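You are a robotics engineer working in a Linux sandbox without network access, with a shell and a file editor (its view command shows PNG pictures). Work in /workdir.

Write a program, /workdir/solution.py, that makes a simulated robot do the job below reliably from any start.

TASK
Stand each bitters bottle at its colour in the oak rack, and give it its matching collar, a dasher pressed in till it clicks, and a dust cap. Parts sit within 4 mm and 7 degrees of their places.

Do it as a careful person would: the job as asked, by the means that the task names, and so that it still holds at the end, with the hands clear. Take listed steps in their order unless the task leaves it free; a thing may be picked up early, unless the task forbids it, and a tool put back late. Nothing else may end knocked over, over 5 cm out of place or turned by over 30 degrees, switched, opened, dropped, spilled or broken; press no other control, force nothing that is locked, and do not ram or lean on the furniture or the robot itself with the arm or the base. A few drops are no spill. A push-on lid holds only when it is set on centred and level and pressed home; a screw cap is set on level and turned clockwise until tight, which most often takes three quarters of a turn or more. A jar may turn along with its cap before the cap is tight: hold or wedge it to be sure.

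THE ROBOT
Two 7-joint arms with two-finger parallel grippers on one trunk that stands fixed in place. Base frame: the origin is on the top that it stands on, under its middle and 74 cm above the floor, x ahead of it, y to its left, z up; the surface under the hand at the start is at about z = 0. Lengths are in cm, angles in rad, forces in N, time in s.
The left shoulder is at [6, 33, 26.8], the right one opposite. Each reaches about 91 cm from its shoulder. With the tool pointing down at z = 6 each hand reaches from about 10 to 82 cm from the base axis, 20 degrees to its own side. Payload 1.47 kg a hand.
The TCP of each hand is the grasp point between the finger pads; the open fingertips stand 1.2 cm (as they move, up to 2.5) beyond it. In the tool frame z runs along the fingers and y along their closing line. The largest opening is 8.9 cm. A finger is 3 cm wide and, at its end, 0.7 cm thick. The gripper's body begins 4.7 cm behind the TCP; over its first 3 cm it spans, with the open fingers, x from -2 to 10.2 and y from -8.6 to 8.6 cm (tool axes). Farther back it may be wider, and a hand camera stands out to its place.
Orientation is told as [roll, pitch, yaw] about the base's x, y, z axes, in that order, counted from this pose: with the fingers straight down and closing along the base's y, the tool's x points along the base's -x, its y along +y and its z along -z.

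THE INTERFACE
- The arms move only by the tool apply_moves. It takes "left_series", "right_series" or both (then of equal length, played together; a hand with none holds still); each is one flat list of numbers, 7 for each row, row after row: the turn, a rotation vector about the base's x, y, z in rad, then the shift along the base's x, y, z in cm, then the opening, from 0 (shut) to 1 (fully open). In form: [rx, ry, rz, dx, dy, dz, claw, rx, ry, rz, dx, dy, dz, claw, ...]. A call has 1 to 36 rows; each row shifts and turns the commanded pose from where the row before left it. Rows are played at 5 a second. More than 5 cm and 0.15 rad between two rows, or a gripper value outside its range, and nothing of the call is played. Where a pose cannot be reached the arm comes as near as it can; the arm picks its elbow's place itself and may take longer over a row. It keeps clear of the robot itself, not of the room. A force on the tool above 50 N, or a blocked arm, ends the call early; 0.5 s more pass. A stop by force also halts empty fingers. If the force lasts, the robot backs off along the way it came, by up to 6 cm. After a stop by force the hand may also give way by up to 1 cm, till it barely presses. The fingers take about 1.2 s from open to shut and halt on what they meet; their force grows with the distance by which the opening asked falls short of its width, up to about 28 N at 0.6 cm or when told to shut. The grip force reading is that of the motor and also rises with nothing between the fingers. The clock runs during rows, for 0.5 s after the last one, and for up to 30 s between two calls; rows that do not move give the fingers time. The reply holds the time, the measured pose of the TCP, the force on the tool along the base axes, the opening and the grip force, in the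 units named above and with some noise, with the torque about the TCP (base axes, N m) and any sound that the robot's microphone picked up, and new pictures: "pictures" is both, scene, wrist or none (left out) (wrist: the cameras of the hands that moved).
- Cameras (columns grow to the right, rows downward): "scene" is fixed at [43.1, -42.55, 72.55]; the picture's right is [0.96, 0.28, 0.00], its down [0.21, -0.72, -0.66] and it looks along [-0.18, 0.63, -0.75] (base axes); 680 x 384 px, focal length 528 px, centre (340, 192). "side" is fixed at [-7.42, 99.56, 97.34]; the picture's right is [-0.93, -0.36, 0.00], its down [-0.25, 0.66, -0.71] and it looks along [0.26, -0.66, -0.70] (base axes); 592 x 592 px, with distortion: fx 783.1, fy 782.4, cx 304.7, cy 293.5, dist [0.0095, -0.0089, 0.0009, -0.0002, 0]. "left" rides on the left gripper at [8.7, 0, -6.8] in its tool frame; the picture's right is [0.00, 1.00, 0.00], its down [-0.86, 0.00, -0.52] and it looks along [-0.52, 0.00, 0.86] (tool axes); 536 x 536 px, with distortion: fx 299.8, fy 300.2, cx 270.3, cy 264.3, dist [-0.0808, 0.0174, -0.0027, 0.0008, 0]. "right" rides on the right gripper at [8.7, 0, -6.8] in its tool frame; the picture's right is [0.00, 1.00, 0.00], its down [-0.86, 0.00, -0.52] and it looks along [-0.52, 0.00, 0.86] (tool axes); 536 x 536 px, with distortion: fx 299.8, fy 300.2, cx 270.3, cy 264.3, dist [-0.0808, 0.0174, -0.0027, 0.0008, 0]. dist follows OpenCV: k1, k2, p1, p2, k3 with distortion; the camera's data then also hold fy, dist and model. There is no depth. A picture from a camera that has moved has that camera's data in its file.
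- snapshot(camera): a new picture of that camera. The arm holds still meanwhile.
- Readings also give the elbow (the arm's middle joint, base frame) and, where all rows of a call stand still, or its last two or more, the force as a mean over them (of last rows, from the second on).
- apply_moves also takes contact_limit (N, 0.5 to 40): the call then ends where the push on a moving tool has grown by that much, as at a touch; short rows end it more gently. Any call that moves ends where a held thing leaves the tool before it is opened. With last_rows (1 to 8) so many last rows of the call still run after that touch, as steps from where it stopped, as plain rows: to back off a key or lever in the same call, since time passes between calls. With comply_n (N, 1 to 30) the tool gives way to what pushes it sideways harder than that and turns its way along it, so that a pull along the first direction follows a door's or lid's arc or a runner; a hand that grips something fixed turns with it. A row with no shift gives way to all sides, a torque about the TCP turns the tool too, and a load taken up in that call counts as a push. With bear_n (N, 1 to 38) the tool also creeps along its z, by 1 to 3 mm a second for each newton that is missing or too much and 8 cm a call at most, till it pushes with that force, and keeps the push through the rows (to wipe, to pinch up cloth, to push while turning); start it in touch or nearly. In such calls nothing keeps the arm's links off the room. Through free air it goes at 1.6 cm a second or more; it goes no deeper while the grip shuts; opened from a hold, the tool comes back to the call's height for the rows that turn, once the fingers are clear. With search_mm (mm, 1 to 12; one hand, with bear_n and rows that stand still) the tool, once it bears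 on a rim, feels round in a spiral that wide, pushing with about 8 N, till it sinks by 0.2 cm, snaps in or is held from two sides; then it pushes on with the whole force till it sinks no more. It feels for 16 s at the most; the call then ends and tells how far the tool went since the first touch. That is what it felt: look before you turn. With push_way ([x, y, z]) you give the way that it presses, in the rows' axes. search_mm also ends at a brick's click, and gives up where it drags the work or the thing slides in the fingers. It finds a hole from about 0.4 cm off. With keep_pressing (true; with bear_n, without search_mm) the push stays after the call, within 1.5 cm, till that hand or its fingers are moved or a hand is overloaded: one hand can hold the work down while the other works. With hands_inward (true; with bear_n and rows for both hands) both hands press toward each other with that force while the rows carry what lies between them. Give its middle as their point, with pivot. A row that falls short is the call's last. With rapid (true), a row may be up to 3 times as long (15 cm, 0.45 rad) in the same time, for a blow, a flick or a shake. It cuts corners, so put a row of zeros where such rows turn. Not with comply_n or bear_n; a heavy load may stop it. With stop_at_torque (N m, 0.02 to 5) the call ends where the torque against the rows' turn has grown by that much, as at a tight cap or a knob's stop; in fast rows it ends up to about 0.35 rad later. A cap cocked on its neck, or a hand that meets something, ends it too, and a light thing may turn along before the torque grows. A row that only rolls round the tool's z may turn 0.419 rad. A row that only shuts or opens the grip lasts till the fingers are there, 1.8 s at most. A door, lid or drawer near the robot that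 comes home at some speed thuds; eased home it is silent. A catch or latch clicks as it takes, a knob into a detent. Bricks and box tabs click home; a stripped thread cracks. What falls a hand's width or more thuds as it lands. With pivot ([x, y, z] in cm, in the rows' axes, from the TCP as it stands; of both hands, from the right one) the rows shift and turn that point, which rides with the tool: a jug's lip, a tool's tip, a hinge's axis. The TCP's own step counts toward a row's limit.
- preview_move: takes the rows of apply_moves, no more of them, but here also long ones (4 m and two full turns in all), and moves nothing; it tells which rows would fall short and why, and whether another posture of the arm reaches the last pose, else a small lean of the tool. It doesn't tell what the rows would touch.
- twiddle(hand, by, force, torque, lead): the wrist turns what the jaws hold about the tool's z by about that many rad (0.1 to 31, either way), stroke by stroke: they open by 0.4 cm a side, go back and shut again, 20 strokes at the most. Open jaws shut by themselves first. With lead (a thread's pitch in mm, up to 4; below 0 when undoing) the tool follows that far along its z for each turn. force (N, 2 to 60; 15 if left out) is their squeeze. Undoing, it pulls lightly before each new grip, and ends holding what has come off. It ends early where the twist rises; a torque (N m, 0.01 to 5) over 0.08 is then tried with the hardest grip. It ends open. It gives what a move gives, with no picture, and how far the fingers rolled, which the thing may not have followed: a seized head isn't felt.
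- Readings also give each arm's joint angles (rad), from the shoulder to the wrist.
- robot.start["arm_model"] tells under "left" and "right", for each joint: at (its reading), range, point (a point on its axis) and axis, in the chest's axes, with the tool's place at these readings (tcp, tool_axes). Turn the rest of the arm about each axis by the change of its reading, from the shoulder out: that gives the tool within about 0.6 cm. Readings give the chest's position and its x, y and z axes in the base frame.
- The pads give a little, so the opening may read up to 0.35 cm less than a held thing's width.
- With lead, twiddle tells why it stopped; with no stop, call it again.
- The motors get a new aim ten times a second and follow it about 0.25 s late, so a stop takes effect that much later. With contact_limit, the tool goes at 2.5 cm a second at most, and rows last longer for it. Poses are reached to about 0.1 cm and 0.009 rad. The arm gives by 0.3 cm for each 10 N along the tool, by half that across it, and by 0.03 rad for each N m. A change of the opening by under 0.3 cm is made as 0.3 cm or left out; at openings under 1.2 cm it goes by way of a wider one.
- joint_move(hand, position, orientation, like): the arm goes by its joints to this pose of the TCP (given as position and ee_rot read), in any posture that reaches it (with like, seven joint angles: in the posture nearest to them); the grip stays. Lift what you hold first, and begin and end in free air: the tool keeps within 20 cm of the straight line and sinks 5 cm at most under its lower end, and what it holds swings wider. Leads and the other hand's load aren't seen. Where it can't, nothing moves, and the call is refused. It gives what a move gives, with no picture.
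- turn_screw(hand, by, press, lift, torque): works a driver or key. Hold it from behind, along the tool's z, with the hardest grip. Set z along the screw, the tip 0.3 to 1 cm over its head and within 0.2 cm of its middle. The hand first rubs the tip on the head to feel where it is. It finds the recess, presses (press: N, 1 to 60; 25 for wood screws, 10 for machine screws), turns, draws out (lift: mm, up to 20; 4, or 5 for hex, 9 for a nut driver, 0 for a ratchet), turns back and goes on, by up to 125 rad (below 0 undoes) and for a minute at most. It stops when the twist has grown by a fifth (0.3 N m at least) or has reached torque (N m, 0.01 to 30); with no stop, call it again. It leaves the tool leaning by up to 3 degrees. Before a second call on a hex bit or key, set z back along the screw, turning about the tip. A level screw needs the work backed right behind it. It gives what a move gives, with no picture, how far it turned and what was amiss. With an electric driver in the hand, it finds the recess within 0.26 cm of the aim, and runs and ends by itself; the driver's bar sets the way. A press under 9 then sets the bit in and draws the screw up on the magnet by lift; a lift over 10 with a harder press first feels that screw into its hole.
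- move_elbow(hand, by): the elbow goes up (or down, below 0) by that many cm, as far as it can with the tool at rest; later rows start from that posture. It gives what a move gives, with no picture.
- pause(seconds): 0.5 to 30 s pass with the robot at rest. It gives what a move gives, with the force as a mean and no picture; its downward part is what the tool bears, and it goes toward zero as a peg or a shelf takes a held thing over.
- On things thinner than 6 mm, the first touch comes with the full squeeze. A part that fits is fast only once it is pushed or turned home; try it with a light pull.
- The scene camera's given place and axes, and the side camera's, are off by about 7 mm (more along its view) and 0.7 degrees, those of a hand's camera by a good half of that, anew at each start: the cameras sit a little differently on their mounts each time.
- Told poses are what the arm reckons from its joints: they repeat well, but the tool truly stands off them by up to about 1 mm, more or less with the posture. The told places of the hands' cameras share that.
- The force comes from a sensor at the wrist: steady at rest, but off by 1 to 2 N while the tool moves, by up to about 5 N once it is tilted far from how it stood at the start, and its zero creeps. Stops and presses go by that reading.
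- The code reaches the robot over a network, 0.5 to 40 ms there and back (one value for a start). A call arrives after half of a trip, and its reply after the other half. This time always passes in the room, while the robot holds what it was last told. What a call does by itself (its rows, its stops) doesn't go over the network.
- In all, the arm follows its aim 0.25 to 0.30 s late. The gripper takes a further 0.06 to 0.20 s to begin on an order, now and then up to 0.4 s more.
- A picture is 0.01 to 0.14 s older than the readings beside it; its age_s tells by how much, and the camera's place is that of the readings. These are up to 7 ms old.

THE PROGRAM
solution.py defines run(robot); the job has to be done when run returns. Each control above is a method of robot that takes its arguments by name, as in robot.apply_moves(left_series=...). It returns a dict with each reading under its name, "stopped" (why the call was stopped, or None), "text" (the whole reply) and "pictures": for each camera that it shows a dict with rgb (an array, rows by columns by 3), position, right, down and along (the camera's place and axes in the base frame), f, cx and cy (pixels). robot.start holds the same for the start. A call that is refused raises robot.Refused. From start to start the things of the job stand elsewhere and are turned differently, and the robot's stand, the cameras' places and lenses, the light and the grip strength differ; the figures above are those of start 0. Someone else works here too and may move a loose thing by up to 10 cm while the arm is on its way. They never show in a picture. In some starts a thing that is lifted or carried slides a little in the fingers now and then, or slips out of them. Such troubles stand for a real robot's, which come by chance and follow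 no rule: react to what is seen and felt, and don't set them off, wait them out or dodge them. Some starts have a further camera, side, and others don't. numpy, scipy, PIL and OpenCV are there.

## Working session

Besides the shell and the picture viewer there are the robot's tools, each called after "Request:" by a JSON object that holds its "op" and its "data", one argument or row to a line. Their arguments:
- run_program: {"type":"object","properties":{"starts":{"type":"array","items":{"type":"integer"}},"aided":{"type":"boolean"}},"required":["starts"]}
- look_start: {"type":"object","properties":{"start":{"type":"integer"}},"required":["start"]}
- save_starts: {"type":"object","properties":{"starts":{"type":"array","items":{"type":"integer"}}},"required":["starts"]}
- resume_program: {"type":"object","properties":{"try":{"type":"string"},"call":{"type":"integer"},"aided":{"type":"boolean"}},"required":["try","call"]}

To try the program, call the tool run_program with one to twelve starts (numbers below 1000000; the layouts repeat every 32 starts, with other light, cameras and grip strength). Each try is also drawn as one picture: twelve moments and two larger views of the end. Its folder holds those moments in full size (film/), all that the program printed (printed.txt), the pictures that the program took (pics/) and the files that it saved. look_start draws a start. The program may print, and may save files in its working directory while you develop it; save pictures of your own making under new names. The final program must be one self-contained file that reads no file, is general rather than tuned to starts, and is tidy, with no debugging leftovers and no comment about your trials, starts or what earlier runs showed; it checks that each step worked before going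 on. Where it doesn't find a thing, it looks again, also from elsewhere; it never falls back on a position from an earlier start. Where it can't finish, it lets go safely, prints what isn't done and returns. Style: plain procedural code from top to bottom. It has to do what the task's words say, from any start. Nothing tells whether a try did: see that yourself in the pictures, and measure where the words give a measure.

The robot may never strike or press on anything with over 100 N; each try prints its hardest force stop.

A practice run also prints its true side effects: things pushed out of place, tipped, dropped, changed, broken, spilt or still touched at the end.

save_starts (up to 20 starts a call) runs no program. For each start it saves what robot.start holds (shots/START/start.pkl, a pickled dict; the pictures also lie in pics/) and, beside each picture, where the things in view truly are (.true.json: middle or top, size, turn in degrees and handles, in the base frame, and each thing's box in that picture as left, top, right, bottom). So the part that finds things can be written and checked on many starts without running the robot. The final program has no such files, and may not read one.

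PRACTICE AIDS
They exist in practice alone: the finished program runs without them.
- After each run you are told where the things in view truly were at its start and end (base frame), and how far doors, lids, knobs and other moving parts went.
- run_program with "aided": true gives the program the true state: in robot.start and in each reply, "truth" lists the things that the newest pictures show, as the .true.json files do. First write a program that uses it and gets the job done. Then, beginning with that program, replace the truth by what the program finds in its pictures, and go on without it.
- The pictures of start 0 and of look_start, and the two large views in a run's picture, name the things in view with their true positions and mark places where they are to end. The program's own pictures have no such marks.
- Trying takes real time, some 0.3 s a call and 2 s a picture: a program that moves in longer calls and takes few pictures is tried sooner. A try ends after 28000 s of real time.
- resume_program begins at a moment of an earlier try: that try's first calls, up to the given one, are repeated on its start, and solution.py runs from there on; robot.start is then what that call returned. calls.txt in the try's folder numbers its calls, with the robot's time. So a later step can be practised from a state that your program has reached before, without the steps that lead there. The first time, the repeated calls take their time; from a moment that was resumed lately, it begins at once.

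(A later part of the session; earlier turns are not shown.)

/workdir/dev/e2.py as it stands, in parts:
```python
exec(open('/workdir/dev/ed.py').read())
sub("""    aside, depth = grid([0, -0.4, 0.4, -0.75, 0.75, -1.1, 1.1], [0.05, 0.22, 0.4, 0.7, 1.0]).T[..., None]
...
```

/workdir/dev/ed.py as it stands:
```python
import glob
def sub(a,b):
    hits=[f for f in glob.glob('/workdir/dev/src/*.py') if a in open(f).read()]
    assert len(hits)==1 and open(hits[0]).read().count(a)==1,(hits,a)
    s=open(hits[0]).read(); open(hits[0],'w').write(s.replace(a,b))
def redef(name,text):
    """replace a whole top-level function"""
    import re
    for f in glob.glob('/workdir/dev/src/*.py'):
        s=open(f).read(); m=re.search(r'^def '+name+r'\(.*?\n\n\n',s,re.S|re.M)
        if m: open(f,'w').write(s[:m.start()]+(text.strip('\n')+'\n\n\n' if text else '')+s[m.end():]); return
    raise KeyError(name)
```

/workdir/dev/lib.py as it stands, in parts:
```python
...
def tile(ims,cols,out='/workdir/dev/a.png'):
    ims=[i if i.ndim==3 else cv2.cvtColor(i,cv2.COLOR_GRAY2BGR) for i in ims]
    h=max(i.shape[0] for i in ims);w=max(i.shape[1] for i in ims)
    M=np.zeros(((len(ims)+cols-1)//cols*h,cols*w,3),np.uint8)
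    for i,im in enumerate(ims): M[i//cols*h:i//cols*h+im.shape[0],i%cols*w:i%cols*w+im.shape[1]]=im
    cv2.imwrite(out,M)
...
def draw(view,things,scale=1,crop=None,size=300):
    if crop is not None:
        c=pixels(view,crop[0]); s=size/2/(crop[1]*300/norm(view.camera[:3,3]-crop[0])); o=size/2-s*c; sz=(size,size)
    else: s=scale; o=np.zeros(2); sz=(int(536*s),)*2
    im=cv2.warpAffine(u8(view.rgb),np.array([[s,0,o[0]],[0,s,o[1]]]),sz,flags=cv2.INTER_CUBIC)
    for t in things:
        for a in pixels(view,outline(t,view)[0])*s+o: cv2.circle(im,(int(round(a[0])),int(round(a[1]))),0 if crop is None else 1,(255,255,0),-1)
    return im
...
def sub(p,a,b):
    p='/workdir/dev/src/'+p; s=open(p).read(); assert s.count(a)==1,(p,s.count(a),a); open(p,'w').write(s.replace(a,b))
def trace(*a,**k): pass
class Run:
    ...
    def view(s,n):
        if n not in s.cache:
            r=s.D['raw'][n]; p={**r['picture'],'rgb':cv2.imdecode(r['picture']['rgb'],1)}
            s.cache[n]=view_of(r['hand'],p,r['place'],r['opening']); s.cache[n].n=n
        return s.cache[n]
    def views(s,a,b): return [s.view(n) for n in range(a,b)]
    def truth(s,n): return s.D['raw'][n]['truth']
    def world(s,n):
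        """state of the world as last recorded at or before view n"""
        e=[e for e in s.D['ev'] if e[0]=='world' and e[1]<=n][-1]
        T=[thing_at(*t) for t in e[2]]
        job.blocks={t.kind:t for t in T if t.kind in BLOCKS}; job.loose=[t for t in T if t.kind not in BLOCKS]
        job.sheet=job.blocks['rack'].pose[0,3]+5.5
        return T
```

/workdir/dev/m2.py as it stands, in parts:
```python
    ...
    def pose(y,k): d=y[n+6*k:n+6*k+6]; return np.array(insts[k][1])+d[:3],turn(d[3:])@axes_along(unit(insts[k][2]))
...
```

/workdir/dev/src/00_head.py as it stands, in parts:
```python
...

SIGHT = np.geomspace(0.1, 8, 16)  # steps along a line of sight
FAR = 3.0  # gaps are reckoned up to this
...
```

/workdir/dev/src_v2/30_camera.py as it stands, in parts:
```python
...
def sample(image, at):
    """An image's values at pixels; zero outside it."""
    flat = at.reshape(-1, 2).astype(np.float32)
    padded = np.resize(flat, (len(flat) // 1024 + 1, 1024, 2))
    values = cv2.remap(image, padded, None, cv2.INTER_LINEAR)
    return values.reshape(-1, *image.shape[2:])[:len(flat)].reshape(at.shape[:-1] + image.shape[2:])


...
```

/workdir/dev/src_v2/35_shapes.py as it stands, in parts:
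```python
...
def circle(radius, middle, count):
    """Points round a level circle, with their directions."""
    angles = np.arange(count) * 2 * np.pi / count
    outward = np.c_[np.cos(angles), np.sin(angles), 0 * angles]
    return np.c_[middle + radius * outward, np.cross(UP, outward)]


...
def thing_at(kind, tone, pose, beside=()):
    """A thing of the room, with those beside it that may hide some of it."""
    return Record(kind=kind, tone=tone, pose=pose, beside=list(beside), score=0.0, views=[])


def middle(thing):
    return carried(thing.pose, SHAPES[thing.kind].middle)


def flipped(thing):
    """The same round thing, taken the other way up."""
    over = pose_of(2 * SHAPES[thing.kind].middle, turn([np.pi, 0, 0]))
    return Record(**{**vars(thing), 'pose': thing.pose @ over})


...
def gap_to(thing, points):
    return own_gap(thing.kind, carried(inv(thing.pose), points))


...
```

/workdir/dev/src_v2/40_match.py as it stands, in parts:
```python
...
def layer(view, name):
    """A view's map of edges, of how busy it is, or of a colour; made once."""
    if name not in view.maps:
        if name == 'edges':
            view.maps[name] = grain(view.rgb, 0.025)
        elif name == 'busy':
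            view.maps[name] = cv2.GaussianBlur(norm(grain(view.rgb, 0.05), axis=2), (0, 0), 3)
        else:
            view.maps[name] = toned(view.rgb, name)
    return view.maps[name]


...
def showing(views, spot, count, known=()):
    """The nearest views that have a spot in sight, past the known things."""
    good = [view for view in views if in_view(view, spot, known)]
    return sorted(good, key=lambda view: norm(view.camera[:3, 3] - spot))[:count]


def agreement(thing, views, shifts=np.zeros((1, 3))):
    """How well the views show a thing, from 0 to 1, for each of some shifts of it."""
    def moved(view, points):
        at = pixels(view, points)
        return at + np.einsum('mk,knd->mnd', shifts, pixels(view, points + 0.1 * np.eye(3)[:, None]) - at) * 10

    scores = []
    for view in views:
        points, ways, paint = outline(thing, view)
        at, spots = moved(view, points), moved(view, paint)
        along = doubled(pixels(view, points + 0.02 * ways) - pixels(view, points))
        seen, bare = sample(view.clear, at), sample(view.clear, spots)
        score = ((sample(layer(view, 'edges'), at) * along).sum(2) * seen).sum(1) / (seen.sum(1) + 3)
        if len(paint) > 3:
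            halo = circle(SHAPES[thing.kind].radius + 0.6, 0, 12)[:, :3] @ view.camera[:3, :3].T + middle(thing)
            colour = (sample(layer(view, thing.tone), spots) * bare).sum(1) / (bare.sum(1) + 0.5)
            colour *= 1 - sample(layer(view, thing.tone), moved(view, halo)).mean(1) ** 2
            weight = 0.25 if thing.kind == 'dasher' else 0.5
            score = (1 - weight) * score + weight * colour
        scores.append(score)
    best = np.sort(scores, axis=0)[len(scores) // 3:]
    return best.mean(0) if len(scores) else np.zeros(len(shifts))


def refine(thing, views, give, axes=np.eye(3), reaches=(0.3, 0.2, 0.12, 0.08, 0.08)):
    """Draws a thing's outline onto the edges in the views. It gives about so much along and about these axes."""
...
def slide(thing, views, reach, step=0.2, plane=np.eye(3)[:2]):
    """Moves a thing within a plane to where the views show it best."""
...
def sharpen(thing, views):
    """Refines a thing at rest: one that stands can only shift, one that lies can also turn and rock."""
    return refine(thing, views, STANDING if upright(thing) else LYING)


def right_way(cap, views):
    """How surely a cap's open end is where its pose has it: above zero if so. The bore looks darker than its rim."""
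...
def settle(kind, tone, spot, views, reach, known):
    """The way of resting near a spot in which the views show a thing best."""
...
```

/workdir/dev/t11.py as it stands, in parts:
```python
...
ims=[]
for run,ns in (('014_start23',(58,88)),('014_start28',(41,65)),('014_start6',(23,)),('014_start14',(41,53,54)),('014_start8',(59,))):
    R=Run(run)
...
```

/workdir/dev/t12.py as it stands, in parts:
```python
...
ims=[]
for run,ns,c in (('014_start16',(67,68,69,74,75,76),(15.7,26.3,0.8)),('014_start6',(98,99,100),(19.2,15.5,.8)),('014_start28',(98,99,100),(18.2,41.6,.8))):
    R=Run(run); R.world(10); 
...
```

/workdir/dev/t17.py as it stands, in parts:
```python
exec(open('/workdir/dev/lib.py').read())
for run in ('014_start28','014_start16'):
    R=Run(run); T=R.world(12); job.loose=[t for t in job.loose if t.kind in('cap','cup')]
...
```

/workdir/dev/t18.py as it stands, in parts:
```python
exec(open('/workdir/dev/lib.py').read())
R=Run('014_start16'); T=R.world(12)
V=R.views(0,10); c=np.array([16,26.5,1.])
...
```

```bash
cd /workdir/dev; grep -h "examine" ../runs/014_*/trace.txt | grep -v "views\([0-9]*\)-\1 " | cut -c1-150 | awk '!s[$5 $6]++' | head -5; cat > e3.py <<'EOF'
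exec(open('/workdir/dev/ed.py').read())
redef('grain','''
def grain(rgb, faint, blur=0.7):
    """The direction of edges as cosine and sine of twice their angle, fading out for edges below faint."""
    smooth = cv2.GaussianBlur(rgb, (0, 0), blur)
    dx, dy = cv2.Sobel(smooth, -1, 1, 0, scale=1 / 8), cv2.Sobel(smooth, -1, 0, 1, scale=1 / 8)
    xx, yy, xy = (dx * dx).mean(2), (dy * dy).mean(2), (dx * dy).mean(2)
    return np.dstack([yy - xx, -2 * xy]) / (xx + yy + faint ** 2)[..., None]
''')
sub("""        elif name == 'busy':""","""        elif name == 'near edges':
            view.maps[name] = grain(view.rgb, NEAR[0], NEAR[1])
        elif name == 'busy':""")
sub("""        score = ((sample(layer(view, 'edges'), at) * along)""","""        edges = layer(view, 'edges' if norm(view.camera[:3, 3] - middle(thing)) > 21 else 'near edges')
        score = ((sample(edges, at) * along)""")
sub("SIGHT = np.geomspace","NEAR = [0.025, 0.7]\nSIGHT = np.geomspace")
EOF
python3 e3.py
cat > t19.py <<'EOF'
exec(open('/workdir/dev/lib.py').read())
# scores at the refined pose and the best score at false offsets, for close views
res={}
for run in sorted(glob.glob('/workdir/runs/014_*')):
    R=Run(run.split('/')[-1]); seen=Counter()
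    for e in R.D['ev']:
        if e[0] not in('grip','seat','sits','last') or e[2]=='rack': continue
        seen[e[0],e[2]]+=1
        if seen[e[0],e[2]]>4: continue
        v=R.view(e[1]); t=thing_at(e[2],e[3],e[5],[thing_at(*b) for b in e[6]]); A=v.tool[:3,:3]
        refine(t,[v],(0.1,0.02,0.2,0.005,0.02,0.005) if e[0]=='grip' else (0.12,0.12,0.08,1e-4,1e-4,1e-4),A if e[0]=='grip' else np.eye(3))
        sh=np.outer([0,-1,-.8,-.6,-.4,.4,.6,.8,1],A[:,2]) if e[0]=='grip' else np.vstack([[0,0,0],circle(.4,0,8)[:,:3],circle(.6,0,8)[:,:3]])
        for cfg in [(0.025,0.7),(0.02,1.2),(0.012,1.2),(0.015,1.7),(0.008,1.7)]:
            NEAR[:]=cfg; v.maps.pop('near edges',None); s=agreement(t,[v],sh)
            res.setdefault((e[0],e[2]),{}).setdefault(cfg,[]).append((s[0],s[1:].max()))
        R.cache.clear()
for k,d in sorted(res.items()):
    print(k,' | '.join(f"{np.min(np.array(a)[:,0]):.2f} {np.median(np.array(a)[:,0]):.2f} m{np.median(np.array(a)@[1,-1]):.2f}/{np.min(np.array(a)@[1,-1]):+.2f}" for c,a in d.items()))
EOF
python3 t19.py
```

```text
[757|466] examine views69-72 14s False dasher/cork@[48.75,-5.65,1.28]a[0.31,-0.95,0.03]s0.09
[802|491] examine views76-79 14s False dasher/cork@[18.52,-28.03,1.49]a[-0.35,-0.75,0.56]s0.05
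[881|560] examine views67-70 15s False cap/black@[16.39,25.29,0.84]a[1.0,-0.1,-0.02]s0.58
[921|581] examine views74-77 11s False cap/black@[15.09,26.97,0.88]a[-0.07,1.0,-0.01]s0.56
[963|602] examine views81-84 13s False cap/black@[15.07,27.05,0.9]a[-0.06,1.0,-0.01]s0.57
('grip', 'bottle') 0.56 0.70 m0.12/+0.00 | 0.55 0.69 m0.11/+0.01 | 0.59 0.72 m0.11/+0.02 | 0.56 0.69 m0.09/+0.01 | 0.60 0.72 m0.08/+0.01
('grip', 'cap') 0.30 0.67 m0.30/-0.07 | 0.34 0.66 m0.31/-0.03 | 0.35 0.66 m0.34/-0.02 | 0.33 0.65 m0.32/-0.02 | 0.34 0.65 m0.33/-0.02
('grip', 'collar') 0.52 0.65 m0.34/+0.25 | 0.54 0.66 m0.33/+0.24 | 0.57 0.69 m0.35/+0.26 | 0.56 0.66 m0.32/+0.23 | 0.59 0.69 m0.34/+0.25
('grip', 'dasher') 0.39 0.56 m0.38/+0.23 | 0.34 0.53 m0.33/+0.20 | 0.37 0.56 m0.36/+0.22 | 0.29 0.49 m0.31/+0.14 | 0.30 0.51 m0.33/+0.11
('last', 'bottle') 0.56 0.70 m0.20/+0.05 | 0.56 0.70 m0.18/+0.04 | 0.59 0.73 m0.18/+0.04 | 0.57 0.71 m0.16/+0.04 | 0.60 0.74 m0.16/+0.03
('last', 'cap') 0.39 0.80 m0.23/-0.07 | 0.39 0.79 m0.19/-0.07 | 0.40 0.81 m0.18/-0.08 | 0.39 0.80 m0.13/-0.07 | 0.40 0.81 m0.11/-0.07
('last', 'collar') 0.75 0.80 m0.33/+0.24 | 0.76 0.81 m0.30/+0.21 | 0.79 0.84 m0.28/+0.19 | 0.76 0.81 m0.27/+0.18 | 0.80 0.84 m0.25/+0.16
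('last', 'dasher') 0.43 0.57 m0.26/+0.19 | 0.43 0.55 m0.19/+0.11 | 0.49 0.61 m0.16/+0.08 | 0.44 0.52 m0.16/+0.06 | 0.49 0.59 m0.12/+0.03
('seat', 'bottle') 0.46 0.62 m0.20/-0.05 | 0.46 0.62 m0.20/-0.04 | 0.50 0.65 m0.20/-0.05 | 0.47 0.61 m0.18/-0.05 | 0.51 0.64 m0.19/-0.05
('seat', 'dasher') 0.38 0.64 m0.34/+0.02 | 0.37 0.60 m0.30/+0.00 | 0.40 0.63 m0.29/-0.01 | 0.34 0.53 m0.22/+0.01 | 0.37 0.56 m0.21/-0.01
('sits', 'bottle') 0.52 0.61 m0.20/+0.11 | 0.50 0.59 m0.18/+0.09 | 0.54 0.63 m0.19/+0.08 | 0.50 0.60 m0.17/+0.06 | 0.54 0.63 m0.17/+0.06
('sits', 'cap') 0.40 0.74 m0.14/-0.02 | 0.40 0.73 m0.10/+0.00 | 0.41 0.75 m0.09/-0.00 | 0.42 0.74 m0.06/-0.02 | 0.42 0.75 m0.06/-0.02
('sits', 'collar') 0.42 0.73 m0.28/-0.18 | 0.43 0.72 m0.26/-0.17 | 0.48 0.76 m0.25/-0.17 | 0.45 0.72 m0.23/-0.17 | 0.50 0.75 m0.22/-0.16
('sits', 'dasher') 0.52 0.67 m0.30/+0.18 | 0.42 0.66 m0.28/+0.07 | 0.47 0.70 m0.28/+0.07 | 0.34 0.66 m0.26/+0.00 | 0.40 0.69 m0.26/+0.00
```

```bash
cd /workdir/dev; cp src_v2/40_match.py src/40_match.py; sed -i '/^NEAR = /d' src/00_head.py; cat > t20.py <<'EOF'
exec(open('/workdir/dev/lib.py').read())
out=[]
for run in sorted(glob.glob('/workdir/runs/014_*')):
    R=Run(run.split('/')[-1])
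    for e in R.D['ev']:
        if e[0] not in('grip','seat','sits','last') or e[2]=='rack': continue
        v=R.view(e[1]); t=thing_at(e[2],e[3],e[5],[thing_at(*b) for b in e[6]]); A=v.tool[:3,:3]
        refine(t,[v],(0.1,0.02,0.2,0.005,0.02,0.005) if e[0]=='grip' else (0.12,0.12,0.08,1e-4,1e-4,1e-4),A if e[0]=='grip' else np.eye(3))
        if t.score<{'cap':.55,'dasher':.4,'collar':.5,'bottle':.48}[e[2]]:
            im=draw(v,[t],crop=(middle(t),3.2 if e[2]!='bottle' else 6),size=260); cv2.putText(im,f'{run[-2:]} v{e[1]} {e[0]} {t.score:.2f}',(2,14),0,.5,(0,0,255),1); out.append((run,e[0],e[2],im))
        R.cache.clear()
seen=Counter(); ims=[]
for r,a,b,im in out:
    seen[r,a,b]+=1
    if seen[r,a,b]<=2: ims.append(im)
print(len(out),len(ims)); tile(ims[:24],6)
EOF
python3 t20.py
```

```text
52 32
```

View /workdir/dev/a.png

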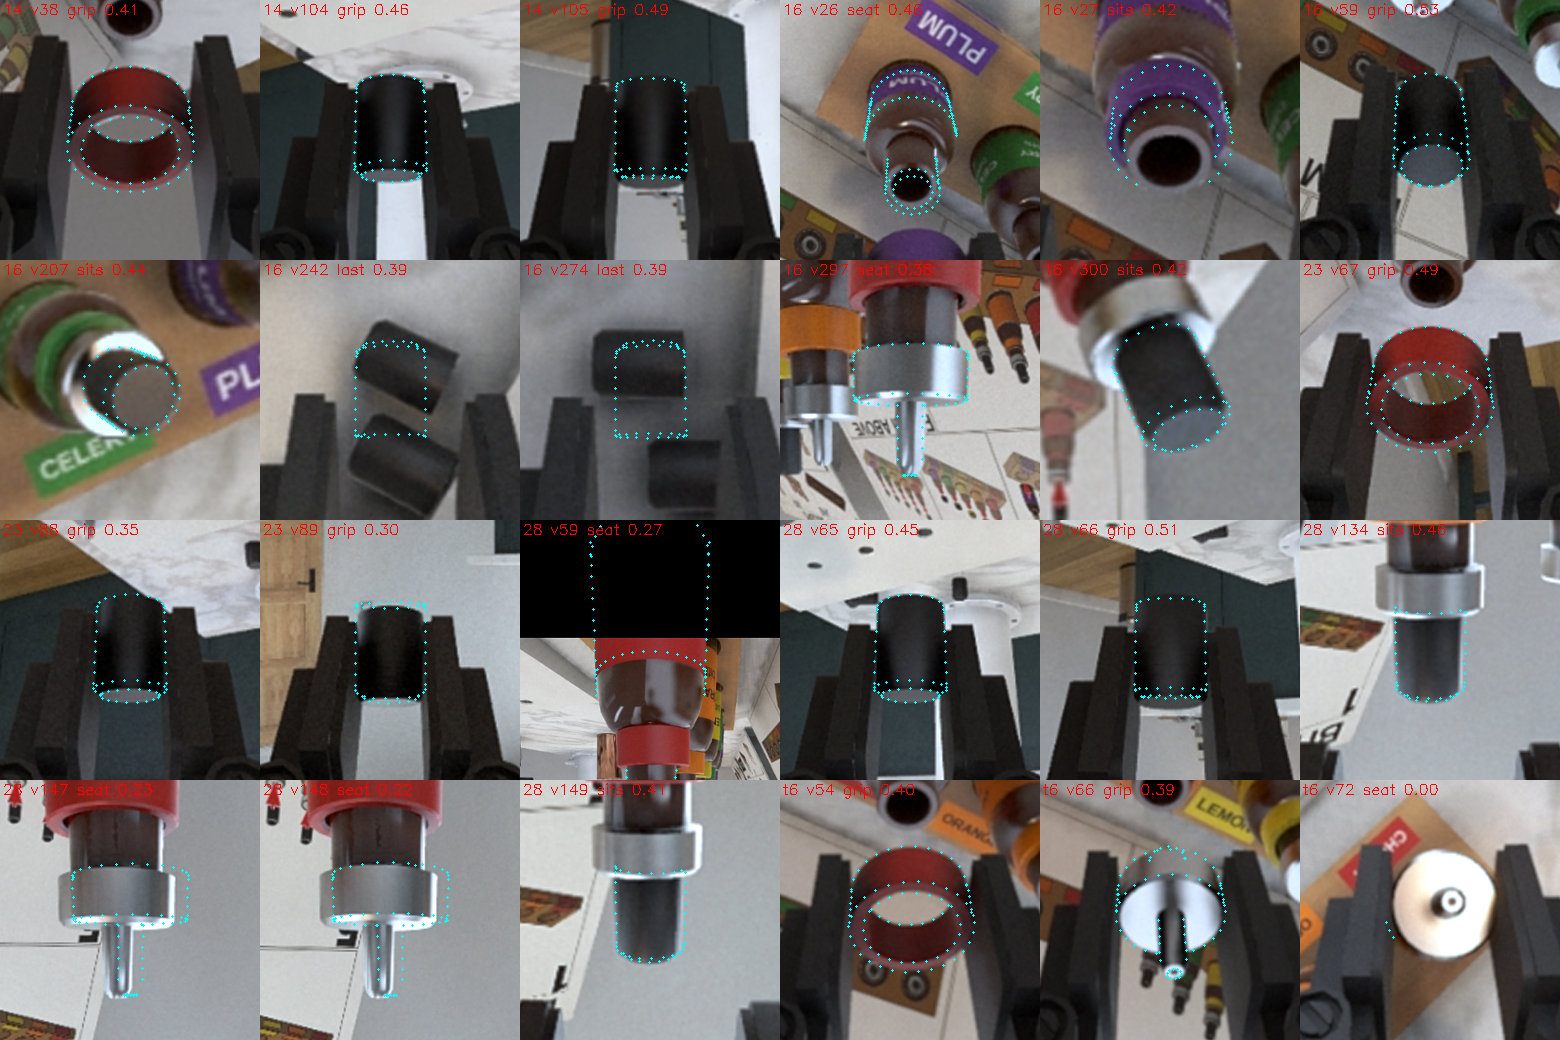

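```bash
cd /workdir/dev; cat > t21.py <<'EOF'
exec(open('/workdir/dev/lib.py').read())
import re
ims=[]
for run in sorted(glob.glob('/workdir/runs/014_*')):
    R=Run(run.split('/')[-1]); done=[]
    for l in open(run+'/trace.txt'):
        m=re.search(r'examine views(\d+)-(\d+) \S+ (\w+) (\w+)/(\w+)@(\[.*?\])',l)
        if not m or m[1]==m[2]: continue
        a,b=int(m[1]),int(m[2]); c=np.array(eval(m[6]))
        T=R.world(a); cand=[t for t in T if t.kind==m[4] and norm(middle(t)-c)<1.5]
        if not cand or any(norm(c-d)<1 for d in done): continue
        done.append(c); p=min(cand,key=lambda t:norm(middle(t)-c))
        w=[e for e in R.D['ev'] if e[0]=='world' and e[1]<=a]
        tr=[x for x in R.truth(a) or [] if p.kind in x['name'] and norm(middle(p)-x['centre'])<1.5]
        known=[t for t in T if t is not p and not (t.kind in('bottle','collar') and p.kind in('cap','dasher')) and not (p.kind=='cap' and t.kind=='dasher')]
        close=R.views(a,b); old=showing(R.views(0,10),middle(p),3,known)
        s=f'{run[-2:]} v{a} {p.kind} {middle(p).round(1)} {p.pose[:3,2].round(1)} T{[x["tilt"] for x in tr]}'
        p.beside=[o for o in known if gap_to(o,middle(p))<2]
        s+=f' old {agreement(p,old)[0]:.2f}'
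        A=sharpen(slide(Record(**vars(p)),close,0.4,0.1),close); s+=f' | keep {A.score:.2f} {A.pose[:3,2].round(1)}'
        B=settle(p.kind,p.tone,middle(p),close,0.6,known); s+=f' | close {B.score:.2f} {B.pose[:3,2].round(1)}'
        C=settle(p.kind,p.tone,middle(p),close+old,0.6,known); s+=f' | both {C.score:.2f} {C.pose[:3,2].round(1)}'
        if p.kind=='cap': s+=f' way {right_way(C,close):.1f} {right_way(C,old):.1f}'
        if tr: s+=' err '+str([round(norm(middle(q)-tr[0]['centre']),2) for q in (A,B,C)])
        print(s.replace('np.float64','').replace('  ',' ').replace('[ ','[').replace(' ]',']'),flush=True); R.cache.clear()
EOF
python3 t21.py
```

```text
14 v69 dasher [48.6 -6.2 1.5] [-0.3 -0.7 0.6] T[] old 0.01 | keep 0.06 [-0.3 -0.7 0.6] | close 0.09 [0.3 -1.  0.] | both 0.09 [-0.4 -0.9 -0.]
14 v76 dasher [18.3 -28.7  1.5] [0.5 0.7 0.6] T[] old -0.07 | keep 0.02 [0.5 0.7 0.6] | close 0.05 [-0.3 -0.8 0.6] | both 0.05 [0.8 0.3 0.5]
16 v67 cap [16.4 25.4 0.9] [1. -0. -0.] T[90] old 0.72 | keep 0.61 [1. -0.1 -0.] | close 0.58 [1. -0.1 -0.] | both 0.66 [1. -0.1 -0.] way 0.0 0.0 err [(0.14), (0.21), (0.2)]
16 v74 cap [15.4 27.5 0.8] [-1.  0.1 0.] T[90] old 0.77 | keep 0.56 [-1. 0. -0.] | close 0.56 [-0.1 1. -0.] | both 0.57 [1. -0. 0.] way 2.0 -1.2 err [(0.12), (0.48), (0.15)]
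16 v247 cap [15.1 28.1 0.8] [-1.  0.2 0.] T[90] old 0.34 | keep 0.65 [-1.  0.1 -0.] | close 0.54 [-1.  0.1 -0.] | both 0.50 [-1. 0. -0.] way 2.0 0.7 err [(0.07), (0.04), (0.47)]
16 v279 cap [15.3 29.9 0.9] [-1. -0.3 0.] T[90] old 0.06 | keep 0.70 [-1. -0.2 -0.] | close 0.60 [-1. -0.3 -0.] | both 0.43 [-1. -0.3 -0.] way 2.8 -1.3 err [(0.12), (0.19), (0.19)]
16 v293 cap [30.9 -1.8 0.8] [0. -1. 0.] T[90] old 0.08 | keep 0.77 [0. -1. -0.] | close 0.77 [0. -1. 0.] | both 0.58 [0. -1. 0.] way 2.4 -0.3 err [(0.11), (0.21), (0.21)]
23 v18 bottle [7.9 5.6 2.1] [0.1 -1. -0.] T[90] old -0.01 | keep 0.61 [0. -1. -0.] | close 0.62 [0. -1. -0.] | both 0.30 [0. -1. -0.] err [(0.06), (0.07), (0.06)]
23 v137 cap [16. 33.  0.9] [0.9 -0.3 0.] T[] old 0.71 | keep 0.00 [0.9 -0.3 -0.] | close 0.04 [0.4 -0.9 0.] | both 0.55 [1. -0.3 -0.] way 2.0 0.4
23 v144 cap [20.1 38.7 0.9] [-1. 0. -0.] T[90] old 0.00 | keep 0.71 [-1. 0. 0.] | close 0.69 [-1. 0. 0.] | both 0.46 [-1. 0. 0.] way 2.0 -0.5 err [(0.09), (0.15), (0.15)]
23 v152 cap [29.9 8.3 0.9] [1. -0. -0.] T[90] old 0.02 | keep 0.81 [1. 0. 0.] | close 0.81 [1. -0. 0.] | both 0.60 [1. -0. 0.] way 1.9 0.4 err [(0.08), (0.08), (0.08)]
28 v34 collar [35.5 49.6 1.5] [0.3 0.7 0.6] T[49] old 0.74 | keep 0.74 [0.3 0.7 0.7] | close 0.73 [0.3 0.7 0.7] | both 0.72 [0.3 0.7 0.7] err [(0.1), (0.1), (0.09)]
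28 v55 dasher [27. 12.9 1.3] [-0.1 1.  0.] T[] old 0.50 | keep 0.52 [-0.1 1. -0.] | close 0.49 [-0.1 1. -0.] | both 0.49 [-0.1 1. -0.]
28 v83 cap [17.8 40.7 0.8] [-0.5 -0.9 -0.] T[90] old 0.76 | keep 0.62 [-0.5 -0.9 -0.] | close 0.63 [0.5 0.9 -0.] | both 0.67 [0.5 0.9 -0.] way 0.0 0.0 err [(0.09), (0.23), (0.22)]
28 v86 cap [18.5 42.5 0.8] [-1.  0.3 0.] T[90] old 0.69 | keep 0.63 [-1.  0.3 0.] | close 0.63 [-0.9 0.3 0.] | both 0.68 [-0.9 0.3 0.] way 1.0 0.0 err [(0.08), (0.08), (0.06)]
28 v129 cap [29.9 10.  0.9] [-0.7 0.7 -0.] T[90] old 0.02 | keep 0.81 [-0.7 0.7 -0.] | close 0.81 [-0.7 0.7 -0.] | both 0.58 [-0.7 0.7 -0.] way 2.5 0.3 err [(0.02), (0.02), (0.02)]
t6 v68 dasher [24.5 38.8 1.5] [0.8 -0.2 0.5] T[] old 0.43 | keep 0.57 [0.8 -0.1 0.6] | close 0.58 [0.8 -0.  0.6] | both 0.52 [0.8 -0.1 0.6]
t6 v83 dasher [31. 15.6 3.3] [0.6 -0.6 0.6] T[] old 0.02 | keep 0.50 [0.6 -0.6 0.6] | close 0.50 [0.6 -0.6 0.6] | both 0.36 [0.6 -0.6 0.6]
t6 v98 cap [19.2 15.5 0.8] [-1.  0.1 0.] T[90] old 0.76 | keep 0.63 [-1.  0.1 -0.] | close 0.58 [-1.  0.1 0.] | both 0.68 [-1.  0.1 -0.] way 0.5 0.6 err [(0.12), (0.22), (0.1)]
t6 v122 cap [20.4 32.5 0.8] [0.9 0.3 -0.] T[90] old 0.60 | keep 0.59 [1.  0.3 -0.] | close 0.57 [0.9 0.3 -0.] | both 0.59 [0.9 0.3 -0.] way 0.0 0.0 err [(0.08), (0.08), (0.1)]
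t6 v265 cap [30.1 -3.7 0.8] [-0.7 0.7 -0.] T[90] old 0.09 | keep 0.80 [-0.7 0.7 0.] | close 0.80 [-0.7 0.7 0.] | both 0.63 [-0.7 0.7 0.] way 2.5 0.0 err [(0.02), (0.02), (0.02)]
t8 v34 collar [40.3 54.8 1.4] [0.8 0.6 -0.] T[90] old 0.61 | keep 0.66 [0.8 0.6 0.] | close 0.66 [0.8 0.6 0.] | both 0.65 [0.8 0.6 0.] err [(0.09), (0.09), (0.1)]
t8 v72 cap [19.7 30.  1.1] [0. 0. -1.] T[180] old 0.76 | keep 0.79 [0. -0. -1.] | close 0.61 [-0. 0. -1.] | both 0.64 [0. 0. -1.] way 3.0 2.3 err [(0.01), (0.24), (0.07)]
t8 v79 cap [20.4 41.8 0.8] [1.  0.1 -0.1] T[90] old 0.65 | keep 0.63 [1.  0.1 -0.] | close 0.64 [1. 0. -0.] | both 0.64 [1.  0.1 -0.] way 0.0 0.2 err [(0.18), (0.2), (0.16)]
t8 v104 cap [29.8 14.8 0.8] [0.1 -1.  0.] T[90] old 0.10 | keep 0.81 [0.1 -1. -0.] | close 0.73 [0.1 -1.  0.] | both 0.57 [0.1 -1.  0.] way 2.0 -0.1 err [(0.06), (0.1), (0.1)]
```

```bash
cd /workdir/dev; cat > t22.py <<'EOF'
exec(open('/workdir/dev/lib.py').read())
ims=[]
for run,a,c in [('014_start16',74,(15.4,27.5,.8)),('014_start16',67,(16.4,25.4,.8)),('014_start28',83,(17.8,40.7,.8)),('014_start28',86,(18.5,42.5,.8)),('014_start6',122,(20.4,32.5,.8)),('014_start8',79,(20.4,41.8,.8)),('014_start6',98,(19.2,15.5,.8)),('014_start8',104,(29.8,14.8,.8))]:
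    R=Run(run); T=R.world(a); p=min(T,key=lambda t:norm(middle(t)-c)); p.beside=[o for o in T if o is not p and o.kind in('cap','board') and gap_to(o,middle(p))<2]
    close=R.views(a,a+3); A=sharpen(slide(p,close,0.4,0.1),close)
    for v in close:
        w=Record(**vars(v)); w.rgb=v.rgb**0.6
        im=draw(w,[A],crop=(middle(A),2.2),size=260); cv2.putText(im,f'{run[-2:]} v{v.n} {right_way(A,[v]):.1f} {agreement(A,[v])[0]:.2f}/{agreement(flipped(A),[v])[0]:.2f}',(2,14),0,.5,(0,0,255),1); ims.append(im)
tile(ims,6)
EOF
python3 t22.py
```

```text
(no output)
```

View /workdir/dev/a.png

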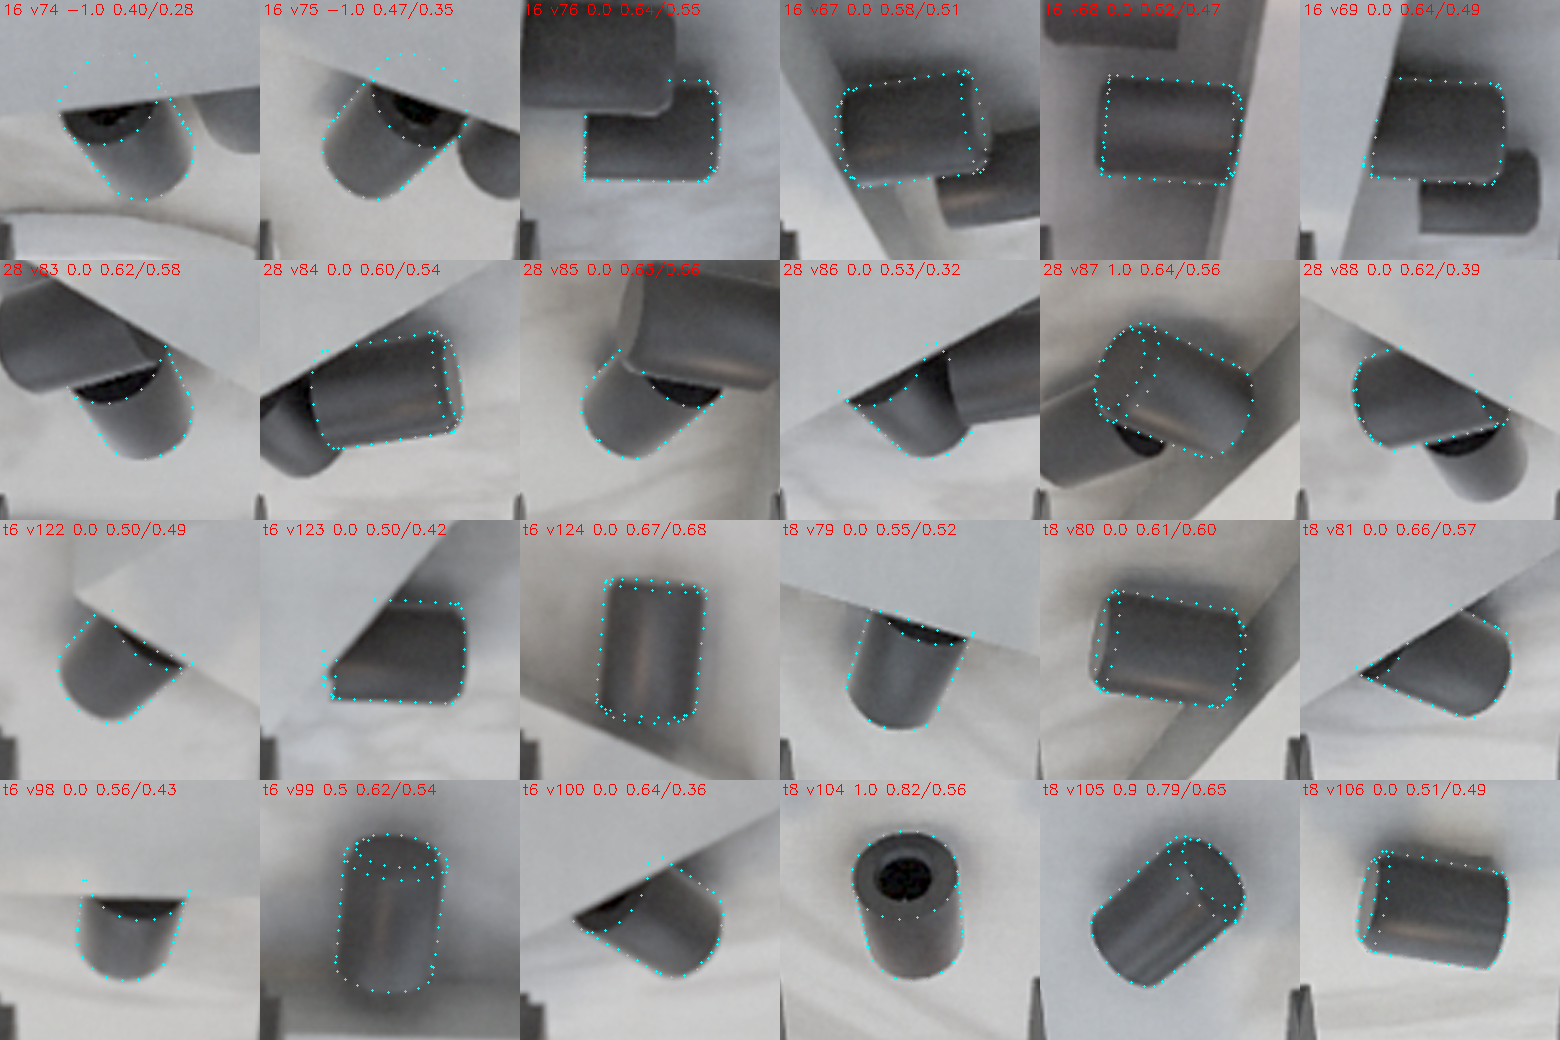

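```bash
cd /workdir/dev; grep -n "put_down\|survey\|look_for\|examine\|try kind=dasher" ../runs/014_start14/trace.txt | cut -c1-260 | sed -n 1,22p
```

```text
1:[40|32] survey views0-10 69s wanted {} odd: cap/black@[21.04,37.65,0.83]a[0.13,-0.99,-0.0]s0.68
3:[40|32] examine views10-10 0s True bottle/purple@[29.76,-0.66,5.2]as0.65
13:[98|54] examine views13-13 0s True bottle/green@[15.55,-9.37,5.2]as0.74
23:[131|72] examine views16-16 0s True bottle/yellow@[12.9,1.63,5.2]as0.81
33:[165|91] examine views19-19 0s True bottle/orange@[31.5,-7.92,5.2]as0.65
43:[200|111] examine views22-22 0s True bottle/red@[22.95,-0.2,5.2]as0.64
53:[234|132] examine views25-25 0s True collar/purple@[34.48,27.51,2.45]as0.80
63:[270|153] examine views28-28 0s True collar/green@[34.48,21.52,2.45]as0.79
73:[304|174] examine views31-31 0s True collar/yellow@[34.49,9.54,2.45]as0.81
83:[335|194] examine views34-34 0s True collar/orange@[37.58,38.81,0.65]as0.74
93:[366|214] examine views37-37 0s True collar/red@[39.62,15.91,0.65]as0.67
102:[408|236] try kind=dasher colour=purple attempt=0 part=dasher/cork@[29.01,15.54,2.53]as0.66
103:[408|236] examine views40-40 0s True dasher/cork@[29.01,15.54,2.53]as0.66
119:[456|270] try kind=dasher colour=green attempt=0 part=dasher/cork@[29.0,9.51,2.53]as0.59
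120:[456|270] examine views43-43 0s True dasher/cork@[29.0,9.51,2.53]as0.59
141:[508|311] try kind=dasher colour=yellow attempt=0 part=dasher/cork@[28.98,33.5,2.53]as0.59
142:[508|311] examine views46-46 0s True dasher/cork@[28.98,33.5,2.53]as0.59
162:[556|347] try kind=dasher colour=orange attempt=0 part=dasher/cork@[29.0,27.51,2.53]as0.58
163:[556|347] examine views49-49 0s True dasher/cork@[29.0,27.51,2.53]as0.58
183:[602|383] try kind=dasher colour=red attempt=0 part=dasher/cork@[29.02,21.52,2.53]as0.56
184:[602|383] examine views52-52 0s True dasher/cork@[29.02,21.52,2.53]as0.56
198:[658|415] put_down views55-55 19s [30.92,16.06,4.44]
```

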